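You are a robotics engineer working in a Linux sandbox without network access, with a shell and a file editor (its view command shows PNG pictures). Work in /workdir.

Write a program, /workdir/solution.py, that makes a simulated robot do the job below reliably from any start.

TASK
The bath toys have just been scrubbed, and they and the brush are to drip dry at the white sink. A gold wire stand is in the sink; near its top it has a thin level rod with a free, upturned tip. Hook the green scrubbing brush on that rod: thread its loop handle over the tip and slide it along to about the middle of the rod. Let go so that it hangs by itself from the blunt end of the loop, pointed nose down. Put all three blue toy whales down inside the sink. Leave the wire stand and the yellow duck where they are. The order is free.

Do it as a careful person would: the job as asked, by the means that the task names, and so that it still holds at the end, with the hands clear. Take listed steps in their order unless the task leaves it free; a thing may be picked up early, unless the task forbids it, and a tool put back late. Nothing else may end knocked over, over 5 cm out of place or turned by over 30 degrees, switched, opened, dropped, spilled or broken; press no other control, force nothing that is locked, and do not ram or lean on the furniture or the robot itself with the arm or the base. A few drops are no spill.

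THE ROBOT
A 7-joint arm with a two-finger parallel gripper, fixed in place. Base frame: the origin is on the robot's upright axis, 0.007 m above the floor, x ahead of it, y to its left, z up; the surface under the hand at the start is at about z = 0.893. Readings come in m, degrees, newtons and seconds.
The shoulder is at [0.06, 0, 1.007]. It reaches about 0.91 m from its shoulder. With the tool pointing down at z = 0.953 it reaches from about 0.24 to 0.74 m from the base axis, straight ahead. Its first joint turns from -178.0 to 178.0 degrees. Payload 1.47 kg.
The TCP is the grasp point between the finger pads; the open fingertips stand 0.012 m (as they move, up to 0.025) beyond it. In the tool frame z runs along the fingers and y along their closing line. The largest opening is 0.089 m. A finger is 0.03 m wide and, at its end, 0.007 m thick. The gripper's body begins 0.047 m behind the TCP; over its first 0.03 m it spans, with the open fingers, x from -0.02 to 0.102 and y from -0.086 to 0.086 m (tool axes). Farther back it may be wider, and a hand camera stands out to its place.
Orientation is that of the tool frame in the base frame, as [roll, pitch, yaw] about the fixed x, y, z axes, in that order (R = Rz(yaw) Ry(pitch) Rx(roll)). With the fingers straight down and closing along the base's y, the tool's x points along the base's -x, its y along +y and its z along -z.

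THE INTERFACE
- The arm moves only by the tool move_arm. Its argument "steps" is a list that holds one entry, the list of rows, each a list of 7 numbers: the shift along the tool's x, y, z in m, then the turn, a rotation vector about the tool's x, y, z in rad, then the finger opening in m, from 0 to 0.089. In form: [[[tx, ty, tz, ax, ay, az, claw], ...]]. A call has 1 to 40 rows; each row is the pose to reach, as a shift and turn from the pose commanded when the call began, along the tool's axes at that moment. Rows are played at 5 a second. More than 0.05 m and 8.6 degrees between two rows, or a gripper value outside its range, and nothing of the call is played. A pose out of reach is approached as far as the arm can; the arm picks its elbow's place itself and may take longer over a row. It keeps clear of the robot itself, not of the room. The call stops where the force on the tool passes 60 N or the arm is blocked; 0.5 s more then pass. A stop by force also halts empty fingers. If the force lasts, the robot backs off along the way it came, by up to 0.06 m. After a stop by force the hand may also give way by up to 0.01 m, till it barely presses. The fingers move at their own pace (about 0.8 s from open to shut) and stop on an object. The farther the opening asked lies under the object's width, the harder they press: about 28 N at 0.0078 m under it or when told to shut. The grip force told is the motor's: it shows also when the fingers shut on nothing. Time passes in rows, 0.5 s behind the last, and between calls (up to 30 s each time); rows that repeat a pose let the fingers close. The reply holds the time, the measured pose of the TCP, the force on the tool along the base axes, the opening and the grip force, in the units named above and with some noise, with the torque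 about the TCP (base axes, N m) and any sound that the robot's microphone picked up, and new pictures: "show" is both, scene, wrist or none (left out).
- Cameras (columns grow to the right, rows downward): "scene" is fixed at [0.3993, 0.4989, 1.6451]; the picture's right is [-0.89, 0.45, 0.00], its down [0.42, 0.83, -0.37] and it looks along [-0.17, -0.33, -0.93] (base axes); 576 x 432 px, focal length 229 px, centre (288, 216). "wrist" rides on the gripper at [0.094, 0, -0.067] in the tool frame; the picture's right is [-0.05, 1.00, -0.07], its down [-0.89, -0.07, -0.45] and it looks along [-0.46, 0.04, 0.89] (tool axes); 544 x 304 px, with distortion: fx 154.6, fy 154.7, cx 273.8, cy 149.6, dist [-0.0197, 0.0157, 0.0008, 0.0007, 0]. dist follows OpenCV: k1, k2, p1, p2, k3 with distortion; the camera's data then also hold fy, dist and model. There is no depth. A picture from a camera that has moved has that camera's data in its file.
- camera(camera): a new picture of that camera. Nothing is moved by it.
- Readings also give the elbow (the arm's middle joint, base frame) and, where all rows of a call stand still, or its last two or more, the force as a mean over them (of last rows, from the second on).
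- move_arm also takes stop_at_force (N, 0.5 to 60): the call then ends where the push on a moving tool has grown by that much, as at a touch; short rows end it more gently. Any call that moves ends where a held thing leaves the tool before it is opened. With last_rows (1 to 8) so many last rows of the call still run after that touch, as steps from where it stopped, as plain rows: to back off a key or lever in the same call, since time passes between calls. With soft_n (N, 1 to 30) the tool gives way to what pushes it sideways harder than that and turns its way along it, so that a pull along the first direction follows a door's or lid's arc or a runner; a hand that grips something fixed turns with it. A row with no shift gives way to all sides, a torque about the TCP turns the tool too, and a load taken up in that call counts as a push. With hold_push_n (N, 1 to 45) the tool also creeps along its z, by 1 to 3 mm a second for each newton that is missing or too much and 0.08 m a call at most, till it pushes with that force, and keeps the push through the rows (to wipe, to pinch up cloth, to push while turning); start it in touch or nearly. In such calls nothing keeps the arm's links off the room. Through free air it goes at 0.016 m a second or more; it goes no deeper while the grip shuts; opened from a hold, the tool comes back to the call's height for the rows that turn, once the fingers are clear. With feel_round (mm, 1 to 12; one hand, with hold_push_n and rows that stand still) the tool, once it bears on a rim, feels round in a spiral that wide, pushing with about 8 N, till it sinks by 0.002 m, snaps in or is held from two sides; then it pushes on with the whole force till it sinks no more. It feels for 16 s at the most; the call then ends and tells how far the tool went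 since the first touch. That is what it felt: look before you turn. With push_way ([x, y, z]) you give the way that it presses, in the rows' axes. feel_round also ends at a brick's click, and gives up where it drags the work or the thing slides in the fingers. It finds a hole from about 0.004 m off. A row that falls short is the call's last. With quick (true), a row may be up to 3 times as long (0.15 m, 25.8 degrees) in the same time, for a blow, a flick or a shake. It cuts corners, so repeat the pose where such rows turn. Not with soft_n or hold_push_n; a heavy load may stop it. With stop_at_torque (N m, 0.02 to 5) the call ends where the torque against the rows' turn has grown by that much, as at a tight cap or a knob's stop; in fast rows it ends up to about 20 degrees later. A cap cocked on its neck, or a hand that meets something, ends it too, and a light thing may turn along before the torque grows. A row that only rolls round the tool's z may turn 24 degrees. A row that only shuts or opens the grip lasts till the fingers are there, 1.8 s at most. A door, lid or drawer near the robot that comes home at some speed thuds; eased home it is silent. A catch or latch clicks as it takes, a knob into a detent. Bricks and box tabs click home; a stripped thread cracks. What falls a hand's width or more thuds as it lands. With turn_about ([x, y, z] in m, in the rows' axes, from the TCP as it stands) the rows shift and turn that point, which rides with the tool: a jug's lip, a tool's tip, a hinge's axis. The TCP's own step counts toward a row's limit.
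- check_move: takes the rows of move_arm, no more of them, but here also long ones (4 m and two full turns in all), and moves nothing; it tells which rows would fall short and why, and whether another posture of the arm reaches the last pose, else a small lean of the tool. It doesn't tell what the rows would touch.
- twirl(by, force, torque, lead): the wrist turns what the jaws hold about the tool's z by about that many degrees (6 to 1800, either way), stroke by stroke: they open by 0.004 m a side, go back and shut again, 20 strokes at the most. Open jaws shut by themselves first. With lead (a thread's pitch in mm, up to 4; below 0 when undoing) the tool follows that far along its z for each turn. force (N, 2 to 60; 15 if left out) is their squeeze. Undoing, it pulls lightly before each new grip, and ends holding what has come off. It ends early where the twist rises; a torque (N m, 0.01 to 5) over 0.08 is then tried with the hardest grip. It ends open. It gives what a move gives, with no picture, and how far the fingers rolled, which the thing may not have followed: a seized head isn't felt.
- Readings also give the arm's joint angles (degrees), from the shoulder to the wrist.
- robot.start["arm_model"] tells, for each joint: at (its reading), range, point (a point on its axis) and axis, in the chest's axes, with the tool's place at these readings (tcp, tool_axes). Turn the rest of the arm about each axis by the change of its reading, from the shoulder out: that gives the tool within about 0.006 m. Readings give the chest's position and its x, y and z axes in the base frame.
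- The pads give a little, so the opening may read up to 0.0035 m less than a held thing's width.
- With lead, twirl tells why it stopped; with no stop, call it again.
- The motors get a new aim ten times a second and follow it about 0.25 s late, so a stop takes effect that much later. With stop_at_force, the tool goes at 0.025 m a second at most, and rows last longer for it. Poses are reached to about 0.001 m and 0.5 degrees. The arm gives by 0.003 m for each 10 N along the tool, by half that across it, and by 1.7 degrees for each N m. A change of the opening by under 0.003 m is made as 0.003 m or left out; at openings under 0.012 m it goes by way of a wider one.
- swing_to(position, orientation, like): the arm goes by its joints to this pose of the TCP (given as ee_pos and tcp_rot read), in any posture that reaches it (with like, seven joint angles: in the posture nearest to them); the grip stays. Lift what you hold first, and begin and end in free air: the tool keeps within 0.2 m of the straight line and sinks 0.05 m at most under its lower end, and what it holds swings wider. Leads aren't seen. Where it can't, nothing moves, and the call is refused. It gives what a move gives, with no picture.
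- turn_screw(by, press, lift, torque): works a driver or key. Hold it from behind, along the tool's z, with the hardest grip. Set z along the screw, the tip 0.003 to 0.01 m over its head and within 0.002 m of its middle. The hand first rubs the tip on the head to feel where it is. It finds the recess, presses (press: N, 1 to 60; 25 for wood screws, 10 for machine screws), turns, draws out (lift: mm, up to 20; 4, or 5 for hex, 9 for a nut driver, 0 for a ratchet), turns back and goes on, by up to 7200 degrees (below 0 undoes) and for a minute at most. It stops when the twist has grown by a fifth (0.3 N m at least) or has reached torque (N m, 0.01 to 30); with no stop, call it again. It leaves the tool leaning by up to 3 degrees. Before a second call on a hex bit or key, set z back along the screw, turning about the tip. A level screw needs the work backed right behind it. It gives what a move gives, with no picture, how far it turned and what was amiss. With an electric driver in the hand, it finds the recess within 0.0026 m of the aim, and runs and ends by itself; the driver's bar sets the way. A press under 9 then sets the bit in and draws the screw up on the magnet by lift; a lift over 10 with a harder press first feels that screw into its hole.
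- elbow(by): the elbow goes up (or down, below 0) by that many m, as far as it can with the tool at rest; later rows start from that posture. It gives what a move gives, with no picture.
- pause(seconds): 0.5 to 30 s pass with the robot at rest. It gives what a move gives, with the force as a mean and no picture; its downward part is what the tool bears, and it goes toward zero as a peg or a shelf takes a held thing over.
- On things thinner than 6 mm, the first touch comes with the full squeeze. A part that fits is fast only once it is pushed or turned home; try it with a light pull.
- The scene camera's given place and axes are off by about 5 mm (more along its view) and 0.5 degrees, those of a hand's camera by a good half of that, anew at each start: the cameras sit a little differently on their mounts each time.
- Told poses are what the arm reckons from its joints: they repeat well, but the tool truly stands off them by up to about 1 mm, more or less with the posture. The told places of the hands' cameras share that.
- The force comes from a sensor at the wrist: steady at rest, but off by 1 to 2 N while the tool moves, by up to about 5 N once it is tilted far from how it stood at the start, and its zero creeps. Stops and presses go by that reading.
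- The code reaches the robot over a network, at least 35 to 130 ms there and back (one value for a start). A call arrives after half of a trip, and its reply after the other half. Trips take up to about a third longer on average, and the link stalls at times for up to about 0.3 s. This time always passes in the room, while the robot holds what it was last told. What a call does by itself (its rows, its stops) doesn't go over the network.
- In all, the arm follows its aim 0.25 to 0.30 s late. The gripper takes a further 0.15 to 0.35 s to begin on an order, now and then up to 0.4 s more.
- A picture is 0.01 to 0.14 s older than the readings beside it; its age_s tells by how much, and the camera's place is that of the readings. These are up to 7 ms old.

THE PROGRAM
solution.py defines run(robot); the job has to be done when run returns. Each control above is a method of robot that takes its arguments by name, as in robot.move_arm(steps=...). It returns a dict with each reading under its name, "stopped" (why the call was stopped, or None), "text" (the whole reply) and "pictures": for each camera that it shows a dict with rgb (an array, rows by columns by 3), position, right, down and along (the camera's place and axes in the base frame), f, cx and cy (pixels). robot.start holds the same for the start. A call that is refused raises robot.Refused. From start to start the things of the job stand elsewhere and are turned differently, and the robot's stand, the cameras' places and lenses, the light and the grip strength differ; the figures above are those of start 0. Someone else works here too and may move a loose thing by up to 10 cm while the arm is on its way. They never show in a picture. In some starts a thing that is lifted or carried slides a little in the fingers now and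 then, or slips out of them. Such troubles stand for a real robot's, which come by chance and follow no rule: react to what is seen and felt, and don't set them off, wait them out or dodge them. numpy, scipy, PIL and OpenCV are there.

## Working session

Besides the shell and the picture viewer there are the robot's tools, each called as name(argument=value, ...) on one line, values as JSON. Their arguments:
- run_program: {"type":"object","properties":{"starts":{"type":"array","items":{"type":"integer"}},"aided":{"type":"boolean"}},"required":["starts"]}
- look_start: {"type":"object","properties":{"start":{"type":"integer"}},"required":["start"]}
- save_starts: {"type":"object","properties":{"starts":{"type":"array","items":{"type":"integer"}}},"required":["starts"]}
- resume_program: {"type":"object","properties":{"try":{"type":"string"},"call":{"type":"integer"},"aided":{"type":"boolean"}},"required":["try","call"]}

Start 0 reads:
t: 0.0
ee_pos: [0.4592, 0.0603, 1.1714]
tcp_rot: [179.9, 0.1, 179.9]
force: [0.0, 0.0, 0.0]
torque: [0.0, 0.0, 0.0]
gripper_width: 0.0889
finger_force: 0.0
joint angles: [90.0, -29.3, -56.7, 93.7, -24.8, 102.1, -148.5]
elbow: [0.1041, -0.1182, 1.2769]
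chest position: [-0.0, -0.0, 1.0071]
chest axes: [[1.0, -0.0001, 0.0], [0.0001, 1.0, 0.0], [0.0, 0.0, 1.0]]
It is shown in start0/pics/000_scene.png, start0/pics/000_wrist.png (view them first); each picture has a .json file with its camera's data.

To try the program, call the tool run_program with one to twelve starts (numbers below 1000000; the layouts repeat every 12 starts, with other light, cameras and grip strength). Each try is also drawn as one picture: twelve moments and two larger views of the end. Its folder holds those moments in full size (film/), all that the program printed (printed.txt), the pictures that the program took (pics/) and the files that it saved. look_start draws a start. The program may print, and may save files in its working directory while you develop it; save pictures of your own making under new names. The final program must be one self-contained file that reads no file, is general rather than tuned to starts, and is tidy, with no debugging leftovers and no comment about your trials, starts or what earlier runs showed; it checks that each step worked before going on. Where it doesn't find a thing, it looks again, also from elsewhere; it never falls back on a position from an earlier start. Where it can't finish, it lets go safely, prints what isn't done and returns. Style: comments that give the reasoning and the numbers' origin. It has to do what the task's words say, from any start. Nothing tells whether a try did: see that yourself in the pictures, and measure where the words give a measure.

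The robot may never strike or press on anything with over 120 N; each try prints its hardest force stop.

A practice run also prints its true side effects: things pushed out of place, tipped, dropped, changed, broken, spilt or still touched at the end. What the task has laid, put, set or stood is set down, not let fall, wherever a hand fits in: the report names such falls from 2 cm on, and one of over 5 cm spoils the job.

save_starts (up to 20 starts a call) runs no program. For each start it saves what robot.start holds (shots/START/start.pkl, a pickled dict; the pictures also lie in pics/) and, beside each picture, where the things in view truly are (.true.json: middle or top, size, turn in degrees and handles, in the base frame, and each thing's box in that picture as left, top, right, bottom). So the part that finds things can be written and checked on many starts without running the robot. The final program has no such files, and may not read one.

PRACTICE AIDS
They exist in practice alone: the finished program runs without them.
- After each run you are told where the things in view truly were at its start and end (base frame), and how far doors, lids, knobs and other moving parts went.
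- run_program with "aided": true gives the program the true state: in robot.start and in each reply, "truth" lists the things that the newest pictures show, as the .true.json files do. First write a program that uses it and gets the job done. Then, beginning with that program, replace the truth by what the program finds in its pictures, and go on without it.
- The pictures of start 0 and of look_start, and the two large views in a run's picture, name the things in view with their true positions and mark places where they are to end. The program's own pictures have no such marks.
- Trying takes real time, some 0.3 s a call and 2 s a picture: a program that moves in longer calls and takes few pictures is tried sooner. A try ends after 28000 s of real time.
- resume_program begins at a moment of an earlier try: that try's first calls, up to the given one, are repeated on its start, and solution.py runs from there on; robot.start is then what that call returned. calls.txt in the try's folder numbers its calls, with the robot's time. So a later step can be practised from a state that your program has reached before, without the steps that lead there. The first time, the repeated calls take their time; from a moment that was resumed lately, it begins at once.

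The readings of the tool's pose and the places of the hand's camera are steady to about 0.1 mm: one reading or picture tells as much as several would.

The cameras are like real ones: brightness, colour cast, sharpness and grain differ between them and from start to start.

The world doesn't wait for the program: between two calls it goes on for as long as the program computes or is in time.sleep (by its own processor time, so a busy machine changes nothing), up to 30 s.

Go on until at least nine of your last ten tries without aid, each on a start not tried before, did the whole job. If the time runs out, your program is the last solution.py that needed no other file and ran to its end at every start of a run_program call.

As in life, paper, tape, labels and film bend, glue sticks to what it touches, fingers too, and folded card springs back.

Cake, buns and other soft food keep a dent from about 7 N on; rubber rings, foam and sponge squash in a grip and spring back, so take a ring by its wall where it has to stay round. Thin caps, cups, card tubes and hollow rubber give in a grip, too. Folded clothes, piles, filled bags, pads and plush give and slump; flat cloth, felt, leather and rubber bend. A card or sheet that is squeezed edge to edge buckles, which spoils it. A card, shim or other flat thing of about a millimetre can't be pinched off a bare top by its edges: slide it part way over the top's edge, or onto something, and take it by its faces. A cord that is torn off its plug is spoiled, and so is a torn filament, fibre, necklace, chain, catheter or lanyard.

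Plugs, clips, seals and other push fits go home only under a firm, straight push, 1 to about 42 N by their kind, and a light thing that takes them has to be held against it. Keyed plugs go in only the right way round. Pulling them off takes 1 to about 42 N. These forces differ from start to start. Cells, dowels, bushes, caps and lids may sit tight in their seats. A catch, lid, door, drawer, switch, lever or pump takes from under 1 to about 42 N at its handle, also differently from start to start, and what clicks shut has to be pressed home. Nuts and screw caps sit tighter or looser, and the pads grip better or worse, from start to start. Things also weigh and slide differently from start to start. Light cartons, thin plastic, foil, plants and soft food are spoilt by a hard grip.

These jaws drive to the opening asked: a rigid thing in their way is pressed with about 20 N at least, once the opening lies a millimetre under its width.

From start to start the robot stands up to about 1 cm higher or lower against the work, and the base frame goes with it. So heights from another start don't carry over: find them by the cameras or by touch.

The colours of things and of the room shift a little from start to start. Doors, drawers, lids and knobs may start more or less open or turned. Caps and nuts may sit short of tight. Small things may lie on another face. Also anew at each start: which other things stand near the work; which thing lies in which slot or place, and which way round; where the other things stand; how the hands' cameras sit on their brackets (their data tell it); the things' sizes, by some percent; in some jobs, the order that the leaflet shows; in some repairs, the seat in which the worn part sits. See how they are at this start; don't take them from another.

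```bash
cd /workdir; ls -laR . | head -50; cat start0/pics/*.json; nproc; free -g; python3 -c "import cv2, scipy, numpy; print(cv2.__version__, scipy.__version__, numpy.__version__)"; pip list 2>/dev/null
```

```text
.:
total 16
drwxr-xr-x  4 agent agent 4096 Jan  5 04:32 .
drwxr-xr-x 22 root  root  4096 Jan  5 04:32 ..
drwxr-xr-x  2 agent agent 4096 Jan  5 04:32 pics
drwxr-xr-x  3 agent agent 4096 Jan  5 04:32 start0

./pics:
total 8
drwxr-xr-x 2 agent agent 4096 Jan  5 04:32 .
drwxr-xr-x 4 agent agent 4096 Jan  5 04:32 ..

./start0:
total 12
drwxr-xr-x 3 agent agent 4096 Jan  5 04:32 .
drwxr-xr-x 4 agent agent 4096 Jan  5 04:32 ..
drwxr-xr-x 2 agent agent 4096 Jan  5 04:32 pics

./start0/pics:
total 700
drwxr-xr-x 2 agent agent   4096 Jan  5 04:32 .
drwxr-xr-x 3 agent agent   4096 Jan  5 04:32 ..
-rw-r--r-- 1 agent agent    197 Jan  1  1970 000_scene.json
-rw-r--r-- 1 agent agent 394214 Jan  1  1970 000_scene.png
-rw-r--r-- 1 agent agent    273 Jan  1  1970 000_wrist.json
-rw-r--r-- 1 agent agent 299091 Jan  1  1970 000_wrist.png
{"position": [0.3993, 0.4989, 1.6451], "right": [-0.8908, 0.4544, 0.0], "down": [0.4214, 0.8262, -0.374], "along": [-0.1699, -0.3331, -0.9274], "f": 229.4, "cx": 288.0, "cy": 216.0, "age_s": 0.054}{"position": [0.3654, 0.0601, 1.2389], "right": [0.0489, 0.9964, 0.07], "down": [0.8868, -0.0755, 0.456], "along": [0.4596, 0.0397, -0.8873], "f": 154.6, "cx": 273.8, "cy": 149.6, "fy": 154.7, "dist": [-0.0197, 0.0157, 0.0008, 0.0007, 0], "model": "radial", "age_s": 0.046}2
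               total        used        free      shared  buff/cache   available
Mem:               3           0           3           0           0           3
Swap:              0           0           0
4.12.0 1.16.1 2.3.5
```

View /workdir/start0/pics/000_scene.png

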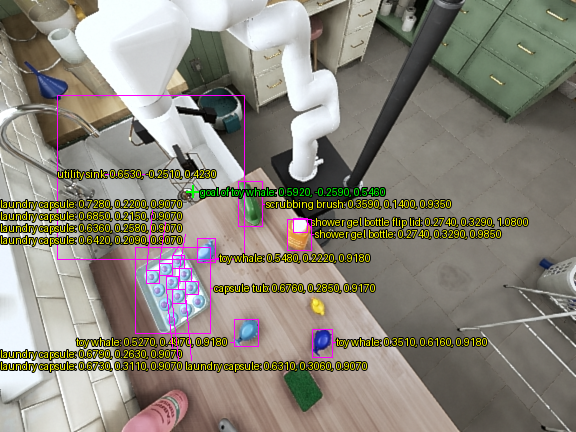

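View /workdir/start0/pics/000_wrist.png

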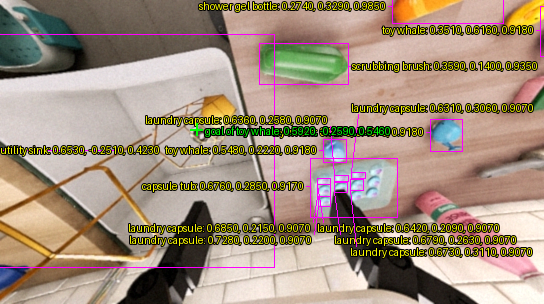

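save_starts(starts=[0,1,2,3,4,5,6,7,8,9,10,11])

```text
shots/0: start.pkl, pics/000_scene.true.json, pics/000_wrist.true.json
shots/1: start.pkl, pics/000_scene.true.json, pics/000_wrist.true.json
shots/2: start.pkl, pics/000_scene.true.json, pics/000_wrist.true.json
shots/3: start.pkl, pics/000_scene.true.json, pics/000_wrist.true.json
shots/4: start.pkl, pics/000_scene.true.json, pics/000_wrist.true.json
shots/5: start.pkl, pics/000_scene.true.json, pics/000_wrist.true.json
shots/6: start.pkl, pics/000_scene.true.json, pics/000_wrist.true.json
shots/7: start.pkl, pics/000_scene.true.json, pics/000_wrist.true.json
shots/8: start.pkl, pics/000_scene.true.json, pics/000_wrist.true.json
shots/9: start.pkl, pics/000_scene.true.json, pics/000_wrist.true.json
shots/10: start.pkl, pics/000_scene.true.json, pics/000_wrist.true.json
shots/11: start.pkl, pics/000_scene.true.json, pics/000_wrist.true.json
```

```bash
cd /workdir; ls -R . | head -100; pip list 2>/dev/null; which gcc g++ cc
```

```text
.:
pics
shots
start0

./pics:

./shots:
0
1
10
11
2
3
4
5
6
7
8
9

./shots/0:
pics
start.pkl

./shots/0/pics:
000_scene.json
000_scene.png
000_scene.true.json
000_wrist.json
000_wrist.png
000_wrist.true.json

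./shots/1:
pics
start.pkl

./shots/1/pics:
000_scene.json
000_scene.png
000_scene.true.json
000_wrist.json
000_wrist.png
000_wrist.true.json

./shots/10:
pics
start.pkl

./shots/10/pics:
000_scene.json
000_scene.png
000_scene.true.json
000_wrist.json
000_wrist.png
000_wrist.true.json

./shots/11:
pics
start.pkl

./shots/11/pics:
000_scene.json
000_scene.png
000_scene.true.json
000_wrist.json
000_wrist.png
000_wrist.true.json

./shots/2:
pics
start.pkl

./shots/2/pics:
000_scene.json
000_scene.png
000_scene.true.json
000_wrist.json
000_wrist.png
000_wrist.true.json

./shots/3:
pics
start.pkl

./shots/3/pics:
000_scene.json
000_scene.png
000_scene.true.json
000_wrist.json
000_wrist.png
000_wrist.true.json

./shots/4:
pics
start.pkl

./shots/4/pics:
000_scene.json
000_scene.pngwhich: no gcc in (/usr/local/sbin:/usr/local/bin:/usr/sbin:/usr/bin:/sbin:/bin)
which: no g++ in (/usr/local/sbin:/usr/local/bin:/usr/sbin:/usr/bin:/sbin:/bin)
which: no cc in (/usr/local/sbin:/usr/local/bin:/usr/sbin:/usr/bin:/sbin:/bin)
```

```bash
cd /workdir; cat shots/0/pics/000_scene.true.json; echo; cat shots/0/pics/000_wrist.true.json; echo; python3 -c "
import pickle
s=pickle.load(open('shots/0/start.pkl','rb'))
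for k,v in s.items():
    if k=='pictures':
        for c,p in v.items(): print(c,{a:(b if a!='rgb' else b.shape) for a,b in p.items()})
    else: print(k,v)
"
```

```text
{"time_s": 0.0, "things": [{"name": "scrubbing brush", "centre": [0.359, 0.14, 0.935], "size": [0.163, 0.063, 0.084], "yaw": 82.0, "tilt": 0, "foot_top_z": [0.893, 0.977], "handles": [[0.358, 0.13, 0.968]], "box": [238, 181, 262, 226]}, {"name": "roll stand arm", "top": [0.518, -0.125, 1.078], "size": [0.008, 0.11], "yaw": -86.0}, {"name": "toy whale", "centre": [0.351, 0.616, 0.918], "size": [0.044, 0.072, 0.049], "yaw": -67.0, "tilt": 0, "foot_top_z": [0.893, 0.942], "box": [312, 329, 332, 357]}, {"name": "utility sink", "centre": [0.653, -0.251, 0.423], "size": [0.56, 0.613, 0.86], "yaw": -83.0, "tilt": 0, "foot_top_z": [-0.007, 0.853], "box": [57, 95, 244, 259]}, {"name": "toy whale", "centre": [0.548, 0.222, 0.918], "size": [0.049, 0.078, 0.049], "yaw": 127.0, "tilt": 0, "foot_top_z": [0.893, 0.942], "box": [197, 238, 215, 262]}, {"name": "toy whale", "centre": [0.527, 0.497, 0.918], "size": [0.047, 0.075, 0.049], "yaw": -70.0, "tilt": 0, "foot_top_z": [0.893, 0.942], "box": [234, 319, 258, 346]}, {"name": "shower gel bottle flip lid", "centre": [0.274, 0.329, 1.08], "handles": [[0.289, 0.341, 1.08]], "moves": "turns", "axis": [0.62, -0.78, 0.0], "pivot": [0.26, 0.318, 1.077], "now": -0.0, "shut_open": [0.0, 150.0], "box": [293, 218, 307, 232]}, {"name": "laundry capsule", "centre": [0.642, 0.209, 0.907], "size": [0.042, 0.038, 0.02], "yaw": 90.0, "tilt": 12, "foot_top_z": [0.892, 0.922], "box": [172, 255, 184, 268]}, {"name": "laundry capsule", "centre": [0.636, 0.258, 0.907], "size": [0.042, 0.038, 0.02], "yaw": 92.0, "tilt": 12, "foot_top_z": [0.892, 0.922], "box": [179, 268, 191, 281]}, {"name":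 "shower gel bottle", "centre": [0.274, 0.329, 0.985], "size": [0.06, 0.041, 0.183], "yaw": 128.0, "tilt": 0, "foot_top_z": [0.893, 1.076], "box": [287, 219, 311, 250]}, {"name": "laundry capsule", "centre": [0.685, 0.215, 0.907], "size": [0.042, 0.038, 0.02], "yaw": 101.0, "tilt": 12, "foot_top_z": [0.892, 0.922], "box": [159, 263, 172, 275]}, {"name": "laundry capsule", "centre": [0.679, 0.263, 0.907], "size": [0.042, 0.038, 0.02], "yaw": 98.0, "tilt": 12, "foot_top_z": [0.892, 0.922], "box": [166, 276, 178, 289]}, {"name": "laundry capsule", "centre": [0.631, 0.306, 0.907], "size": [0.042, 0.038, 0.02], "yaw": 92.0, "tilt": 12, "foot_top_z": [0.892, 0.922], "box": [185, 281, 198, 294]}, {"name": "laundry capsule", "centre": [0.728, 0.22, 0.907], "size": [0.042, 0.038, 0.02], "yaw": 97.0, "tilt": 12, "foot_top_z": [0.892, 0.922], "box": [146, 270, 159, 283]}, {"name": "capsule tub", "centre": [0.676, 0.285, 0.917], "size": [0.212, 0.144, 0.048], "yaw": -83.0, "tilt": 0, "foot_top_z": [0.893, 0.941], "box": [135, 247, 210, 333]}, {"name": "laundry capsule", "centre": [0.673, 0.311, 0.907], "size": [0.042, 0.038, 0.02], "yaw": 90.0, "tilt": 12, "foot_top_z": [0.892, 0.922], "box": [172, 289, 185, 303]}]}
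{"time_s": 0.0, "things": [{"name": "scrubbing brush", "centre": [0.359, 0.14, 0.935], "size": [0.163, 0.063, 0.084], "yaw": 82.0, "tilt": 0, "foot_top_z": [0.893, 0.977], "handles": [[0.358, 0.13, 0.968]], "box": [259, 43, 348, 84]}, {"name": "roll stand arm", "top": [0.518, -0.125, 1.078], "size": [0.008, 0.11], "yaw": -86.0}, {"name": "toy whale", "centre": [0.351, 0.616, 0.918], "size": [0.044, 0.072, 0.049], "yaw": -67.0, "tilt": 0, "foot_top_z": [0.893, 0.942], "box": [540, 6, 592, 56]}, {"name": "utility sink", "centre": [0.653, -0.251, 0.423], "size": [0.56, 0.613, 0.86], "yaw": -83.0, "tilt": 0, "foot_top_z": [-0.007, 0.853], "box": [-37, 34, 274, 267]}, {"name": "toy whale", "centre": [0.548, 0.222, 0.918], "size": [0.049, 0.078, 0.049], "yaw": 127.0, "tilt": 0, "foot_top_z": [0.893, 0.942], "box": [323, 139, 346, 162]}, {"name": "toy whale", "centre": [0.527, 0.497, 0.918], "size": [0.047, 0.075, 0.049], "yaw": -70.0, "tilt": 0, "foot_top_z": [0.893, 0.942], "box": [430, 119, 462, 151]}, {"name": "shower gel bottle flip lid", "centre": [0.274, 0.329, 1.08], "handles": [[0.289, 0.341, 1.08]], "moves": "turns", "axis": [0.62, -0.78, 0.0], "pivot": [0.26, 0.318, 1.077], "now": -0.0, "shut_open": [0.0, 150.0]}, {"name": "laundry capsule", "centre": [0.642, 0.209, 0.907], "size": [0.042, 0.038, 0.02], "yaw": 90.0, "tilt": 12, "foot_top_z": [0.892, 0.922], "box": [317, 178, 330, 184]}, {"name": "laundry capsule", "centre": [0.636, 0.258, 0.907], "size": [0.042, 0.038, 0.02], "yaw": 92.0, "tilt": 12, "foot_top_z": [0.892, 0.922], "box": [334, 175, 348, 181]}, {"name": "shower gel bottle", "centre": [0.274, 0.329, 0.985], "size": [0.06, 0.041, 0.183], "yaw": 128.0, "tilt": 0, "foot_top_z": [0.893, 1.076], "box": [392, -17, 503, 23]}, {"name": "laundry capsule", "centre":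 [0.685, 0.215, 0.907], "size": [0.042, 0.038, 0.02], "yaw": 101.0, "tilt": 12, "foot_top_z": [0.892, 0.922], "box": [317, 184, 330, 196]}, {"name": "laundry capsule", "centre": [0.679, 0.263, 0.907], "size": [0.042, 0.038, 0.02], "yaw": 98.0, "tilt": 12, "foot_top_z": [0.892, 0.922], "box": [334, 182, 347, 192]}, {"name": "laundry capsule", "centre": [0.631, 0.306, 0.907], "size": [0.042, 0.038, 0.02], "yaw": 92.0, "tilt": 12, "foot_top_z": [0.892, 0.922], "box": [351, 172, 365, 178]}, {"name": "laundry capsule", "centre": [0.728, 0.22, 0.907], "size": [0.042, 0.038, 0.02], "yaw": 97.0, "tilt": 12, "foot_top_z": [0.892, 0.922], "box": [318, 196, 330, 206]}, {"name": "capsule tub", "centre": [0.676, 0.285, 0.917], "size": [0.212, 0.144, 0.048], "yaw": -83.0, "tilt": 0, "foot_top_z": [0.893, 0.941], "box": [310, 158, 397, 217]}, {"name": "laundry capsule", "centre": [0.673, 0.311, 0.907], "size": [0.042, 0.038, 0.02], "yaw": 90.0, "tilt": 12, "foot_top_z": [0.892, 0.922], "box": [350, 179, 363, 190]}]}
stopped None
text t: 0.0
ee_pos: [0.4592, 0.0603, 1.1714]
tcp_rot: [179.9, 0.1, 179.9]
force: [0.0, 0.0, 0.0]
torque: [0.0, 0.0, 0.0]
gripper_width: 0.0889
finger_force: 0.0
joint angles: [90.0, -29.3, -56.7, 93.7, -24.8, 102.1, -148.5]
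elbow: [0.1041, -0.1182, 1.2769]
chest position: [-0.0, -0.0, 1.0071]
chest axes: [[1.0, -0.0001, 0.0], [0.0001, 1.0, 0.0], [0.0, 0.0, 1.0]]
t 0.0
ee_pos [0.4592, 0.0603, 1.1714]
tcp_rot [179.9, 0.1, 179.9]
force [0.0, 0.0, 0.0]
torque [0.0, 0.0, 0.0]
gripper_width 0.0889
finger_force 0.0
joint angles [90.0, -29.3, -56.7, 93.7, -24.8, 102.1, -148.5]
elbow [0.1041, -0.1182, 1.2769]
chest position [-0.0, -0.0, 1.0071]
chest axes [[1.0, -0.0001, 0.0], [0.0001, 1.0, 0.0], [0.0, 0.0, 1.0]]
scene {'position': array([0.3993, 0.4989, 1.6451]), 'right': array([-0.8908,  0.4544,  0.    ]), 'down': array([ 0.4214,  0.8262, -0.374 ]), 'along': array([-0.1699, -0.3331, -0.9274]), 'f': 229.4, 'cx': 288.0, 'cy': 216.0, 'age_s': 0.054, 'rgb': (432, 576, 3)}
wrist {'position': array([0.3654, 0.0601, 1.2389]), 'right': array([0.0489, 0.9964, 0.07  ]), 'down': array([ 0.8868, -0.0755,  0.456 ]), 'along': array([ 0.4596,  0.0397, -0.8873]), 'f': 154.6, 'cx': 273.8, 'cy': 149.6, 'fy': 154.7, 'dist': array([-0.0197,  0.0157,  0.0008,  0.0007,  0.    ]), 'model': 'radial', 'age_s': 0.046, 'rgb': (304, 544, 3)}
arm_model {'at': [89.98, -29.35, -56.67, 93.7, -24.79, 102.11, -148.53], 'range': [[-175.0, 175.0], [-116.0, 118.0], [-175.0, 175.0], [-3.0, 181.0], [-175.0, 175.0], [-95.0, 178.0], [-175.0, 175.0]], 'point': [[0.06, 0.0, 0.0], [0.06, 0.0, 0.0], [0.06, -0.1436, 0.2554], [0.1038, -0.1185, 0.2695], [0.3936, 0.0205, 0.4111], [0.3936, 0.0205, 0.4111], [0.4587, 0.0602, 0.3143]], 'axis': [[0.0, 0.0, 1.0], [-1.0, 0.0003, 0.0], [-0.0002, -0.4901, 0.8717], [-0.5492, 0.7285, 0.4095], [0.8339, 0.5093, 0.2124], [-0.5212, 0.8534, -0.0002], [0.0024, 0.0012, -1.0]], 'slides': [False, False, False, False, False, False, False], 'tcp': [0.4591, 0.0604, 0.1645], 'tool_axes': [[-1.0, 0.0011, -0.0024], [0.0011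, 1.0, 0.0012], [0.0024, 0.0012, -1.0]]}
```

```bash
cd /workdir; mkdir -p v; python3 -c "
import cv2,numpy as np
for c in ['scene','wrist']:
  for h in range(2):
    ims=[cv2.imread(f'shots/{i}/pics/000_{c}.png') for i in range(h*6,h*6+6)]
    for i,im in enumerate(ims): cv2.putText(im,str(i+h*6),(5,20),0,0.7,(0,0,255),2)
    cv2.imwrite(f'v/all_{c}{h}.png',np.vstack([np.hstack(ims[:3]),np.hstack(ims[3:])]))
"
```

```text
(no output)
```

View /workdir/v/all_scene0.png

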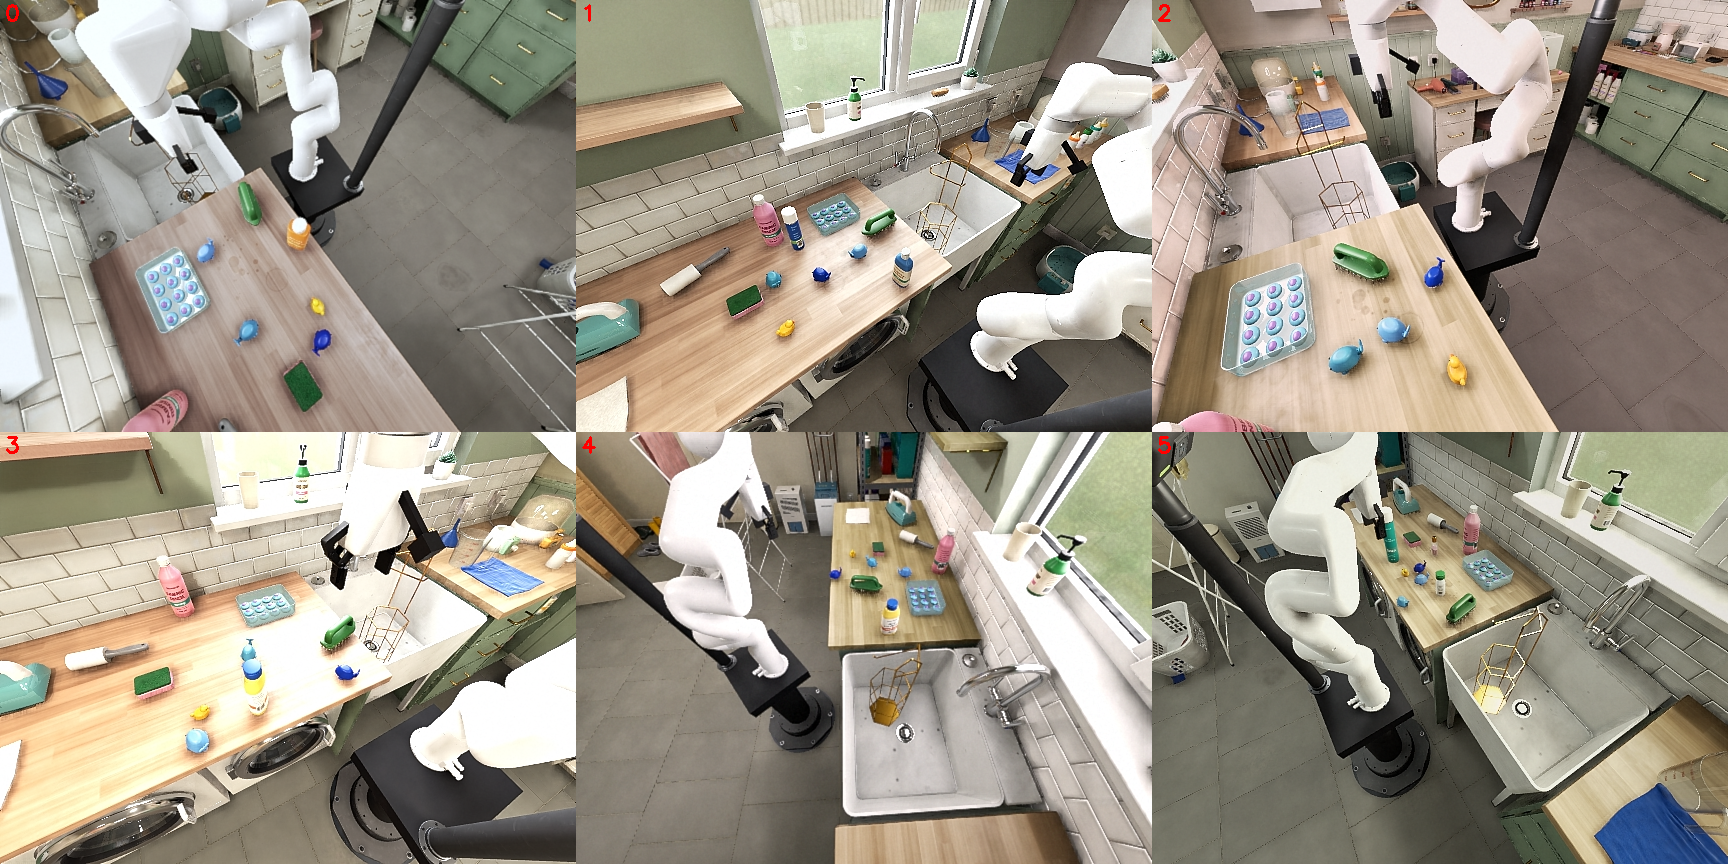

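View /workdir/v/all_scene1.png

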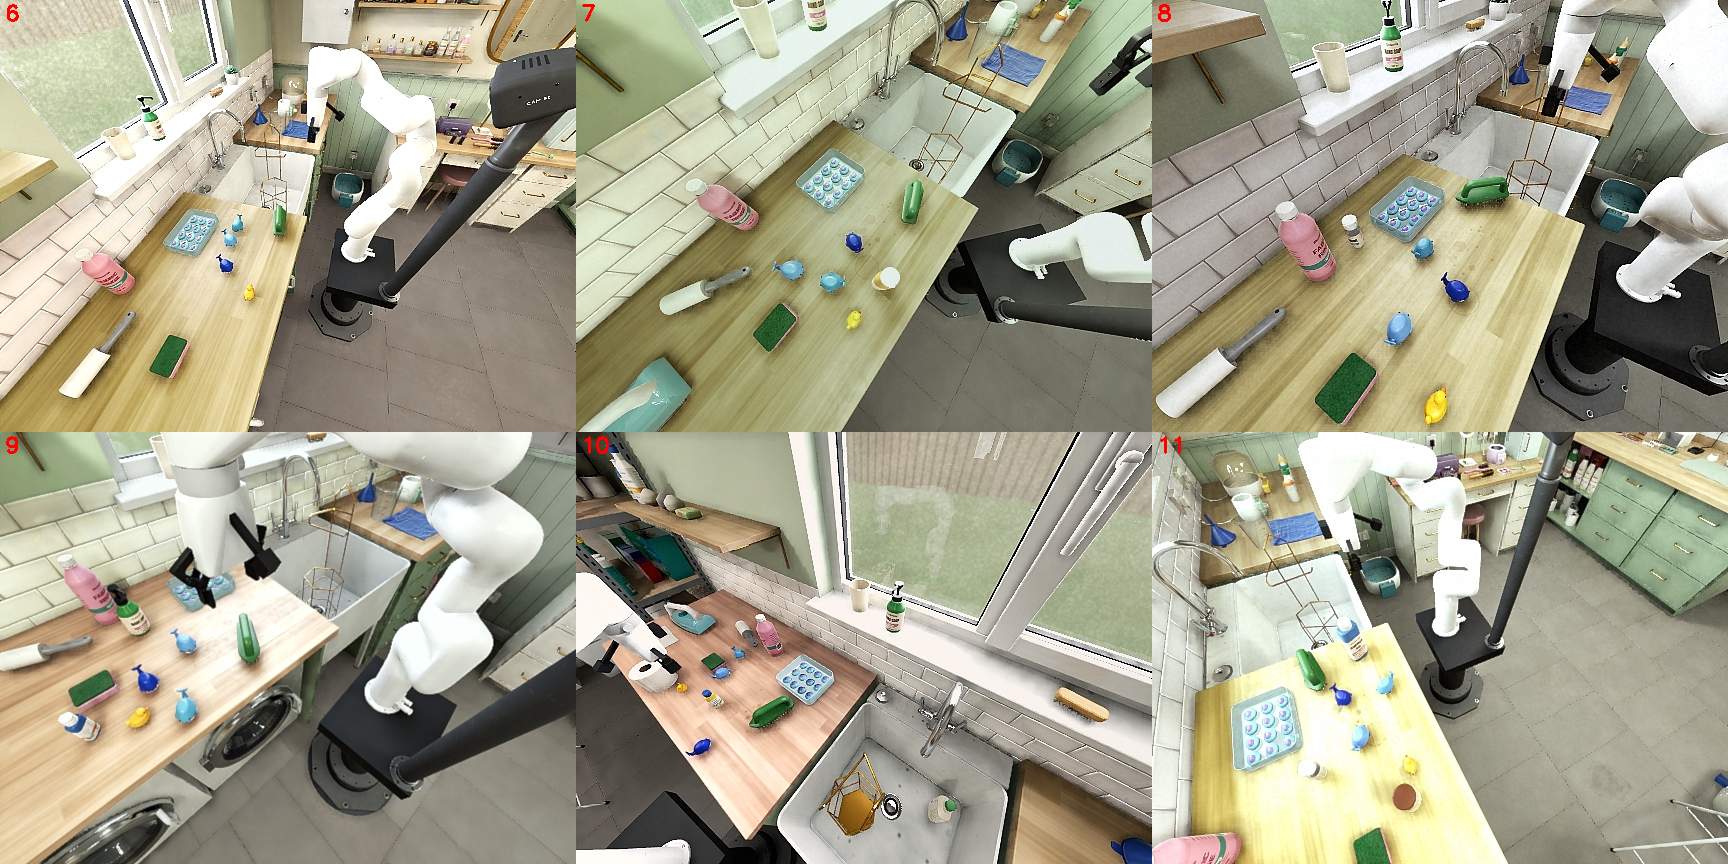

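View /workdir/v/all_wrist0.png

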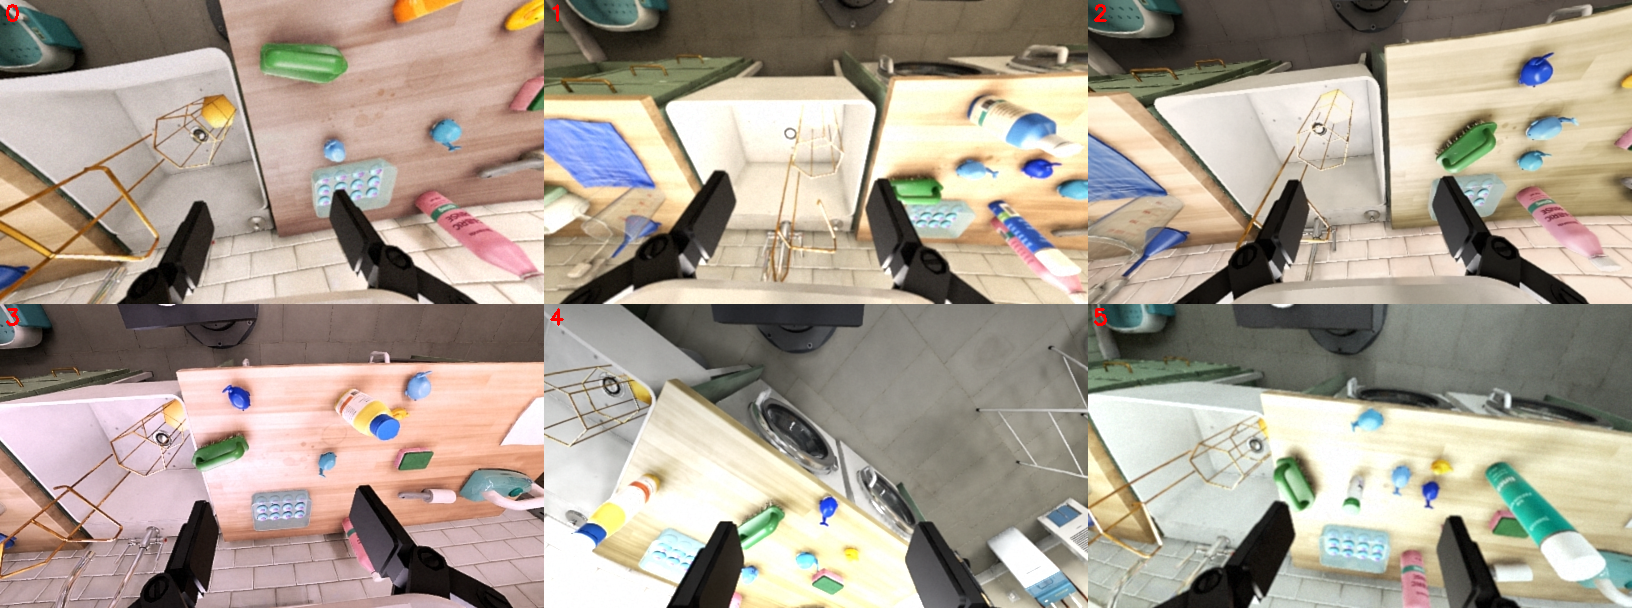

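View /workdir/v/all_wrist1.png

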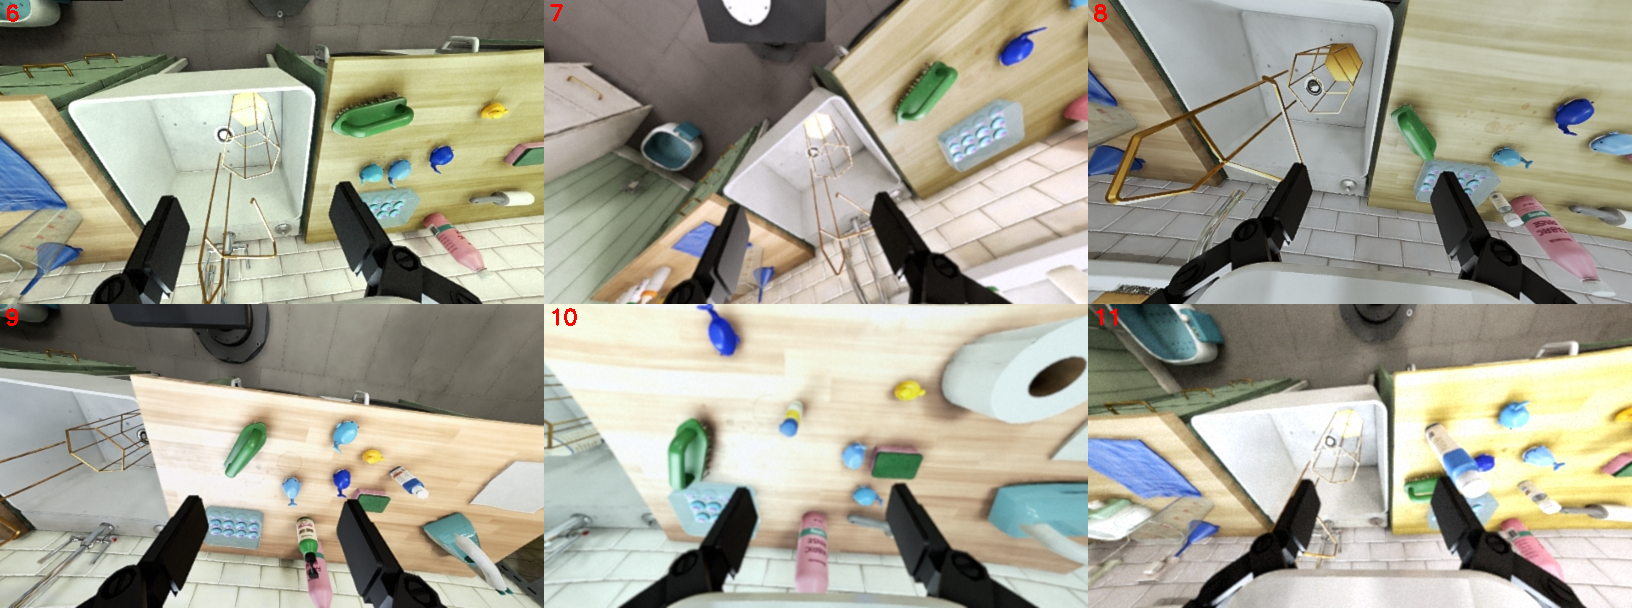

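```bash
cd /workdir; cat > tab.py <<'E'
import pickle,json,sys,numpy as np
from scipy.spatial.transform import Rotation as Ro
np.set_printoptions(precision=3,suppress=True,linewidth=200)
for i in map(int,sys.argv[1:]):
    s=pickle.load(open(f'shots/{i}/start.pkl','rb'))
    R=Ro.from_euler('xyz',s['tcp_rot'],degrees=True).as_matrix();w=s['pictures']['wrist'];sc=s['pictures']['scene']
    print('==',i,s['ee_pos'],s['tcp_rot'],s['joint angles'],'chest',s['chest position'],s['gripper_width'])
    print('  wristcam',R.T@(w['position']-s['ee_pos']),R.T@w['along'],w['f'],w['rgb'].shape,w.get('dist'),'scene',sc['position'],sc['f'],sc['rgb'].shape, sc.get('dist'))
    th={}
    for c in['scene','wrist']:
        for t in json.load(open(f'shots/{i}/pics/000_{c}.true.json'))['things']:
            th[(t['name'],tuple(t.get('centre',t.get('top'))))]=t
    for k,t in sorted(th.items()):
        if t['name'] not in('laundry capsule',): print('   ',t['name'],k[1],t.get('size'),t.get('yaw'),t.get('tilt'),t.get('foot_top_z'),t.get('handles',''))
E
python3 tab.py 0 1 2 3 4 5 6 7 8 9 10 11
```

```text
== 0 [0.4592, 0.0603, 1.1714] [179.9, 0.1, 179.9] [90.0, -29.3, -56.7, 93.7, -24.8, 102.1, -148.5] chest [-0.0, -0.0, 1.0071] 0.0889
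  wristcam [ 0.094 -0.    -0.068] [-0.458  0.039  0.888] 154.6 (304, 544, 3) [-0.02   0.016  0.001  0.001  0.   ] scene [0.399 0.499 1.645] 229.4 (432, 576, 3) None
    capsule tub (0.676, 0.285, 0.917) [0.212, 0.144, 0.048] -83.0 0 [0.893, 0.941] 
    roll stand arm (0.518, -0.125, 1.078) [0.008, 0.11] -86.0 None None 
    scrubbing brush (0.359, 0.14, 0.935) [0.163, 0.063, 0.084] 82.0 0 [0.893, 0.977] [[0.358, 0.13, 0.968]]
    shower gel bottle (0.274, 0.329, 0.985) [0.06, 0.041, 0.183] 128.0 0 [0.893, 1.076] 
    shower gel bottle flip lid (0.274, 0.329, 1.08) None None None None [[0.289, 0.341, 1.08]]
    toy whale (0.351, 0.616, 0.918) [0.044, 0.072, 0.049] -67.0 0 [0.893, 0.942] 
    toy whale (0.527, 0.497, 0.918) [0.047, 0.075, 0.049] -70.0 0 [0.893, 0.942] 
    toy whale (0.548, 0.222, 0.918) [0.049, 0.078, 0.049] 127.0 0 [0.893, 0.942] 
    utility sink (0.653, -0.251, 0.423) [0.56, 0.613, 0.86] -83.0 0 [-0.007, 0.853] 
== 1 [0.3115, -0.2081, 1.2324] [180.0, 0.0, -179.9] [-34.8, -20.1, -3.3, 92.2, -1.2, 108.0, 141.7] chest [-0.0, 0.0001, 1.0069] 0.0889
  wristcam [ 0.087  0.005 -0.065] [-0.581 -0.006  0.814] 176.8 (304, 544, 3) [-0.005  0.009  0.001 -0.001  0.   ] scene [0.052 0.499 1.657] 246.1 (432, 576, 3) None
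    roll stand arm (0.542, -0.164, 1.086) [0.008, 0.11] -71.0 None None 
    scrubbing brush (0.601, 0.104, 0.944) [0.163, 0.063, 0.084] 93.0 0 [0.902, 0.986] [[0.601, 0.095, 0.977]]
    toy whale (0.511, 0.395, 0.928) [0.046, 0.075, 0.051] 117.0 0 [0.902, 0.953] 
    toy whale (0.531, 0.242, 0.928) [0.051, 0.082, 0.051] 12.0 0 [0.902, 0.953] 
    toy whale (0.575, 0.54, 0.928) [0.049, 0.078, 0.051] 95.0 0 [0.902, 0.953] 
    travel wash bottle flip lid (0.364, 0.171, 1.07) None None None None [[0.361, 0.184, 1.071]]
    utility sink (0.693, -0.304, 0.432) [0.56, 0.613, 0.86] -87.0 0 [0.002, 0.862] 
== 2 [0.3171, -0.0474, 1.2243] [180.0, 0.0, 180.0] [-82.4, -46.1, 30.5, 100.2, 24.8, 119.2, 132.6] chest [0.0, 0.0001, 1.0071] 0.0887
  wristcam [ 0.09  -0.002 -0.068] [-0.585  0.018  0.811] 174.0 (304, 544, 3) [-0.033  0.028  0.    -0.001  0.   ] scene [0.399 0.648 1.492] 258.3 (432, 576, 3) None
    roll stand arm (0.5, -0.152, 1.082) [0.008, 0.11] -72.0 None None 
    scrubbing brush (0.47, 0.209, 0.94) [0.163, 0.063, 0.084] 138.0 0 [0.898, 0.982] [[0.477, 0.203, 0.973]]
    toy whale (0.296, 0.299, 0.923) [0.046, 0.074, 0.05] 132.0 0 [0.898, 0.949] 
    toy whale (0.427, 0.402, 0.923) [0.05, 0.081, 0.05] 49.0 0 [0.898, 0.949] 
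    toy whale (0.529, 0.422, 0.923) [0.048, 0.077, 0.05] 94.0 0 [0.898, 0.949] 
    utility sink (0.644, -0.264, 0.428) [0.56, 0.613, 0.86] -85.0 0 [-0.002, 0.858] 
== 3 [0.3118, 0.2233, 1.2687] [-180.0, 0.0, 180.0] [45.2, -13.9, -2.7, 79.6, -0.7, 114.4, -137.7] chest [-0.0001, -0.0001, 1.007] 0.0888
  wristcam [ 0.093 -0.004 -0.068] [-0.546  0.029  0.838] 180.4 (304, 544, 3) [-0.045  0.006  0.    -0.     0.   ] scene [0.052 0.499 1.482] 234.4 (432, 576, 3) None
    roll stand arm (0.474, -0.139, 1.075) [0.008, 0.11] -72.0 None None 
    scrubbing brush (0.466, 0.088, 0.932) [0.163, 0.063, 0.084] -72.0 0 [0.89, 0.974] [[0.464, 0.097, 0.965]]
    sun lotion bottle (0.361, 0.428, 0.977) [0.068, 0.046, 0.173] 140.0 0 [0.89, 1.063] 
    sun lotion bottle flip lid (0.361, 0.428, 1.067) None None None None [[0.375, 0.443, 1.067]]
    toy whale (0.327, 0.159, 0.915) [0.044, 0.072, 0.049] 123.0 0 [0.89, 0.939] 
    toy whale (0.328, 0.599, 0.915) [0.049, 0.078, 0.049] 112.0 0 [0.89, 0.939] 
    toy whale (0.539, 0.388, 0.915) [0.047, 0.075, 0.049] -123.0 0 [0.89, 0.939] 
    utility sink (0.617, -0.28, 0.42) [0.56, 0.613, 0.86] -92.0 0 [-0.01, 0.85] 
== 4 [0.2985, 0.1158, 1.2595] [180.0, 0.0, 180.0] [61.2, -30.1, -18.5, 91.9, -10.3, 116.6, -139.6] chest [0.0, 0.0001, 1.007] 0.0888
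  wristcam [ 0.089 -0.005 -0.067] [-0.487  0.026  0.873] 206.6 (304, 544, 3) [ 0.006 -0.015 -0.003  0.001  0.   ] scene [ 0.051 -0.649  1.647] 214.5 (432, 576, 3) None
    roll stand arm (0.351, -0.458, 1.08) [0.008, 0.11] -118.0 None None 
    scrubbing brush (0.621, -0.04, 0.937) [0.163, 0.063, 0.084] -49.0 0 [0.895, 0.979] [[0.615, -0.032, 0.97]]
    toy whale (0.573, 0.142, 0.92) [0.044, 0.072, 0.049] -107.0 0 [0.895, 0.944] 
    toy whale (0.776, 0.087, 0.92) [0.047, 0.075, 0.049] 7.0 0 [0.895, 0.944] 
    toy whale (0.842, -0.095, 0.92) [0.049, 0.078, 0.049] 53.0 0 [0.895, 0.944] 
    utility sink (0.365, -0.639, 0.425) [0.56, 0.613, 0.86] -129.0 0 [-0.005, 0.855] 
== 5 [0.298, 0.254, 1.2385] [179.9, 0.1, 180.0] [43.2, -15.7, 2.8, 87.3, 0.8, 108.4, -133.9] chest [0.0001, -0.0002, 1.0069] 0.0888
  wristcam [ 0.09   0.006 -0.065] [-0.499 -0.067  0.864] 190.9 (304, 544, 3) [-0.    -0.01  -0.001 -0.001  0.   ] scene [ 0.051 -0.498  1.647] 249.5 (432, 576, 3) None
    air freshener can (0.451, 0.542, 1.013) [0.057, 0.057, 0.229] -28.0 0 [0.898, 1.128] 
    air freshener cap (0.451, 0.542, 1.12) [0.057, 0.063, 0.041] -28.0 0 [1.1, 1.141] 
    roll stand arm (0.517, -0.186, 1.083) [0.008, 0.11] -105.0 None None 
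    rubber duck (0.442, 0.403, 0.918) [0.045, 0.035, 0.039] 86.0 0 [0.898, 0.938] 
    saline bottle (0.509, 0.204, 0.95) [0.04, 0.04, 0.103] -162.0 0 [0.898, 1.001] 
    saline bottle flip lid (0.509, 0.204, 1.005) None None None None [[0.503, 0.222, 1.005]]
    scrubbing brush (0.515, 0.052, 0.94) [0.163, 0.063, 0.084] 15.0 0 [0.898, 0.982] [[0.506, 0.049, 0.973]]
    toy whale (0.339, 0.228, 0.921) [0.043, 0.069, 0.045] -168.0 0 [0.898, 0.944] 
    toy whale (0.48, 0.312, 0.921) [0.045, 0.072, 0.045] -101.0 0 [0.898, 0.944] 
    toy whale (0.517, 0.391, 0.921) [0.041, 0.066, 0.045] -95.0 0 [0.898, 0.944] 
    utility sink (0.64, -0.326, 0.428) [0.56, 0.613, 0.86] -94.0 0 [-0.002, 0.858] 
== 6 [0.346, -0.1837, 1.2326] [-180.0, 0.0, -180.0] [-33.3, -17.7, 0.4, 90.1, 0.2, 107.6, 147.1] chest [0.0, 0.0002, 1.0071] 0.0889
  wristcam [ 0.088 -0.004 -0.063] [-0.587  0.066  0.807] 189.5 (304, 544, 3) [-0.054  0.016 -0.002  0.001  0.   ] scene [0.221 0.648 1.663] 215.5 (432, 576, 3) None
    roll stand arm (0.536, -0.178, 1.094) [0.008, 0.11] -76.0 None None 
    scrubbing brush (0.426, 0.064, 0.951) [0.163, 0.063, 0.084] -75.0 0 [0.909, 0.993] [[0.424, 0.073, 0.984]]
    toy whale (0.564, 0.324, 0.935) [0.046, 0.074, 0.051] -116.0 0 [0.909, 0.96] 
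    toy whale (0.6, 0.127, 0.935) [0.048, 0.077, 0.051] -177.0 0 [0.909, 0.96] 
    toy whale (0.601, 0.21, 0.935) [0.051, 0.081, 0.051] -123.0 0 [0.909, 0.96] 
    utility sink (0.683, -0.313, 0.439) [0.56, 0.613, 0.86] -90.0 0 [0.009, 0.869] 
== 7 [0.2965, 0.1212, 1.2732] [180.0, 0.0, -179.9] [67.1, -29.0, -20.9, 87.8, -11.4, 119.1, -137.1] chest [-0.0, 0.0001, 1.0069] 0.0887
  wristcam [ 0.093 -0.004 -0.068] [-0.512  0.058  0.857] 158.9 (304, 544, 3) [ 0.01   0.003 -0.002 -0.002  0.   ] scene [0.051 0.65  1.496] 193.0 (432, 576, 3) None
    roll stand arm (0.505, 0.235, 1.087) [0.008, 0.11] -44.0 None None 
    scrubbing brush (0.299, 0.433, 0.944) [0.163, 0.063, 0.084] -27.0 0 [0.902, 0.986] [[0.291, 0.437, 0.977]]
    toy whale (0.108, 0.726, 0.928) [0.048, 0.077, 0.051] 164.0 0 [0.902, 0.953] 
    toy whale (0.169, 0.843, 0.928) [0.051, 0.081, 0.051] -20.0 0 [0.902, 0.953] 
    toy whale (0.203, 0.645, 0.928) [0.046, 0.074, 0.051] 106.0 0 [0.902, 0.953] 
    utility sink (0.703, 0.21, 0.432) [0.56, 0.613, 0.86] -51.0 0 [0.002, 0.862] 
== 8 [0.4595, -0.0545, 1.1975] [-180.0, 0.1, 180.0] [-109.6, -42.4, 56.8, 85.2, 38.6, 115.3, 137.8] chest [0.0, 0.0001, 1.007] 0.0888
  wristcam [ 0.088 -0.001 -0.067] [-0.581 -0.064  0.811] 157.9 (304, 544, 3) [-0.018  0.008  0.001 -0.002  0.   ] scene [0.401 0.648 1.497] 273.6 (432, 576, 3) None
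    roll stand arm (0.478, -0.162, 1.089) [0.008, 0.11] -88.0 None None 
    scrubbing brush (0.573, 0.051, 0.947) [0.163, 0.063, 0.084] 38.0 0 [0.905, 0.989] [[0.566, 0.045, 0.98]]
    tap spout (0.77, -0.34, 1.135) None None None None [[0.658, -0.33, 1.098]]
    toy whale (0.514, 0.364, 0.929) [0.044, 0.071, 0.049] -96.0 0 [0.905, 0.953] 
    toy whale (0.578, 0.503, 0.929) [0.049, 0.078, 0.049] 11.0 0 [0.905, 0.953] 
    toy whale (0.634, 0.304, 0.929) [0.046, 0.074, 0.049] 0.0 0 [0.905, 0.953] 
    utility sink (0.608, -0.325, 0.435) [0.56, 0.613, 0.86] -95.0 0 [0.005, 0.865] 
== 9 [0.3471, 0.3058, 1.2168] [-180.0, 0.0, -179.9] [45.8, -4.2, 0.9, 79.7, 0.1, 104.4, -133.3] chest [0.0, 0.0001, 1.007] 0.0889
  wristcam [ 0.083 -0.    -0.064] [-0.474 -0.007  0.88 ] 159.5 (304, 544, 3) [-0.006  0.009  0.001 -0.001  0.   ] scene [0.051 0.498 1.485] 247.8 (432, 576, 3) None
    hand soap pump (0.739, 0.411, 1.055) None None None None [[0.745, 0.413, 1.061]]
    roll stand arm (0.485, -0.191, 1.075) [0.008, 0.11] -85.0 None None 
    rubber duck (0.467, 0.562, 0.912) [0.048, 0.037, 0.042] 84.0 0 [0.891, 0.933] 
    scrubbing brush (0.443, 0.229, 0.933) [0.163, 0.063, 0.084] 145.0 0 [0.891, 0.975] [[0.451, 0.224, 0.966]]
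    shower gel bottle flip lid (0.518, 0.653, 0.988) None None None None [[0.527, 0.661, 0.988]]
    toy whale (0.405, 0.471, 0.917) [0.049, 0.078, 0.051] -125.0 0 [0.891, 0.942] 
    toy whale (0.546, 0.496, 0.917) [0.046, 0.075, 0.051] -95.0 0 [0.891, 0.942] 
    toy whale (0.582, 0.355, 0.917) [0.051, 0.081, 0.051] -85.0 0 [0.891, 0.942] 
    utility sink (0.613, -0.355, 0.421) [0.56, 0.613, 0.86] -96.0 0 [-0.009, 0.851] 
== 10 [0.458, 0.2487, 1.1514] [-180.0, 0.0, -179.8] [28.7, 0.8, 3.3, 85.6, 0.0, 93.6, -148.1] chest [0.0001, 0.0001, 1.0069] 0.0887
  wristcam [ 0.088  0.002 -0.069] [-0.485 -0.067  0.872] 169.9 (304, 544, 3) [-0.045  0.027  0.    -0.001  0.   ] scene [ 0.402 -0.499  1.643] 201.4 (432, 576, 3) None
    fabric rinse bottle (0.789, 0.217, 1.004) [0.072, 0.072, 0.218] -117.0 0 [0.895, 1.113] 
    lid (0.789, 0.217, 1.108) [0.034, 0.034, 0.017] -117.0 0 [1.1, 1.117] 
    roll stand arm (0.467, -0.403, 1.08) [0.008, 0.11] -103.0 None None 
    rubber duck (0.441, 0.406, 0.915) [0.044, 0.034, 0.039] 84.0 0 [0.895, 0.934] 
    scrubbing brush (0.539, -0.026, 0.937) [0.163, 0.063, 0.084] 155.0 0 [0.895, 0.979] [[0.548, -0.029, 0.97]]
    sink sponge (0.592, 0.405, 0.912) None None None None 
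    sun lotion bottle (0.468, 0.204, 0.942) [0.036, 0.024, 0.093] -9.0 0 [0.895, 0.988] 
    sun lotion bottle flip lid (0.468, 0.204, 0.992) None None None None [[0.466, 0.192, 0.992]]
    toilet roll (0.42, 0.522, 0.945) [0.11, 0.11, 0.1] -117.0 0 [0.895, 0.995] 
    toy whale (0.334, 0.102, 0.918) [0.04, 0.065, 0.044] 91.0 0 [0.895, 0.94] 
    toy whale (0.565, 0.318, 0.918) [0.044, 0.071, 0.044] 78.0 0 [0.895, 0.94] 
    toy whale (0.686, 0.355, 0.918) [0.042, 0.068, 0.044] -2.0 0 [0.895, 0.94] 
    utility sink (0.579, -0.549, 0.426) [0.56, 0.613, 0.86] -96.0 0 [-0.004, 0.856] 
== 11 [0.3677, -0.0443, 1.1839] [-180.0, 0.0, 180.0] [63.0, -43.1, -37.7, 104.6, -26.3, 109.8, -155.9] chest [0.0002, -0.0001, 1.007] 0.0887
  wristcam [ 0.086  0.002 -0.065] [-0.588 -0.042  0.807] 148.6 (304, 544, 3) [-0.032  0.01  -0.002  0.001  0.   ] scene [0.399 0.648 1.66 ] 249.0 (432, 576, 3) None
    roll stand arm (0.568, -0.148, 1.09) [0.008, 0.11] -81.0 None None 
    scrubbing brush (0.616, 0.127, 0.948) [0.163, 0.063, 0.084] 100.0 0 [0.906, 0.99] [[0.617, 0.118, 0.981]]
    shower gel bottle (0.458, 0.11, 0.998) [0.06, 0.041, 0.183] -153.0 0 [0.906, 1.089] 
    shower gel bottle flip lid (0.458, 0.11, 1.093) None None None None [[0.449, 0.126, 1.093]]
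    toy whale (0.406, 0.267, 0.931) [0.048, 0.077, 0.051] 123.0 0 [0.906, 0.957] 
    toy whale (0.529, 0.4, 0.931) [0.051, 0.081, 0.051] -21.0 0 [0.906, 0.957] 
    toy whale (0.547, 0.25, 0.931) [0.046, 0.074, 0.051] -155.0 0 [0.906, 0.957] 
    utility sink (0.697, -0.275, 0.436) [0.56, 0.613, 0.86] -88.0 0 [0.006, 0.866] 
```

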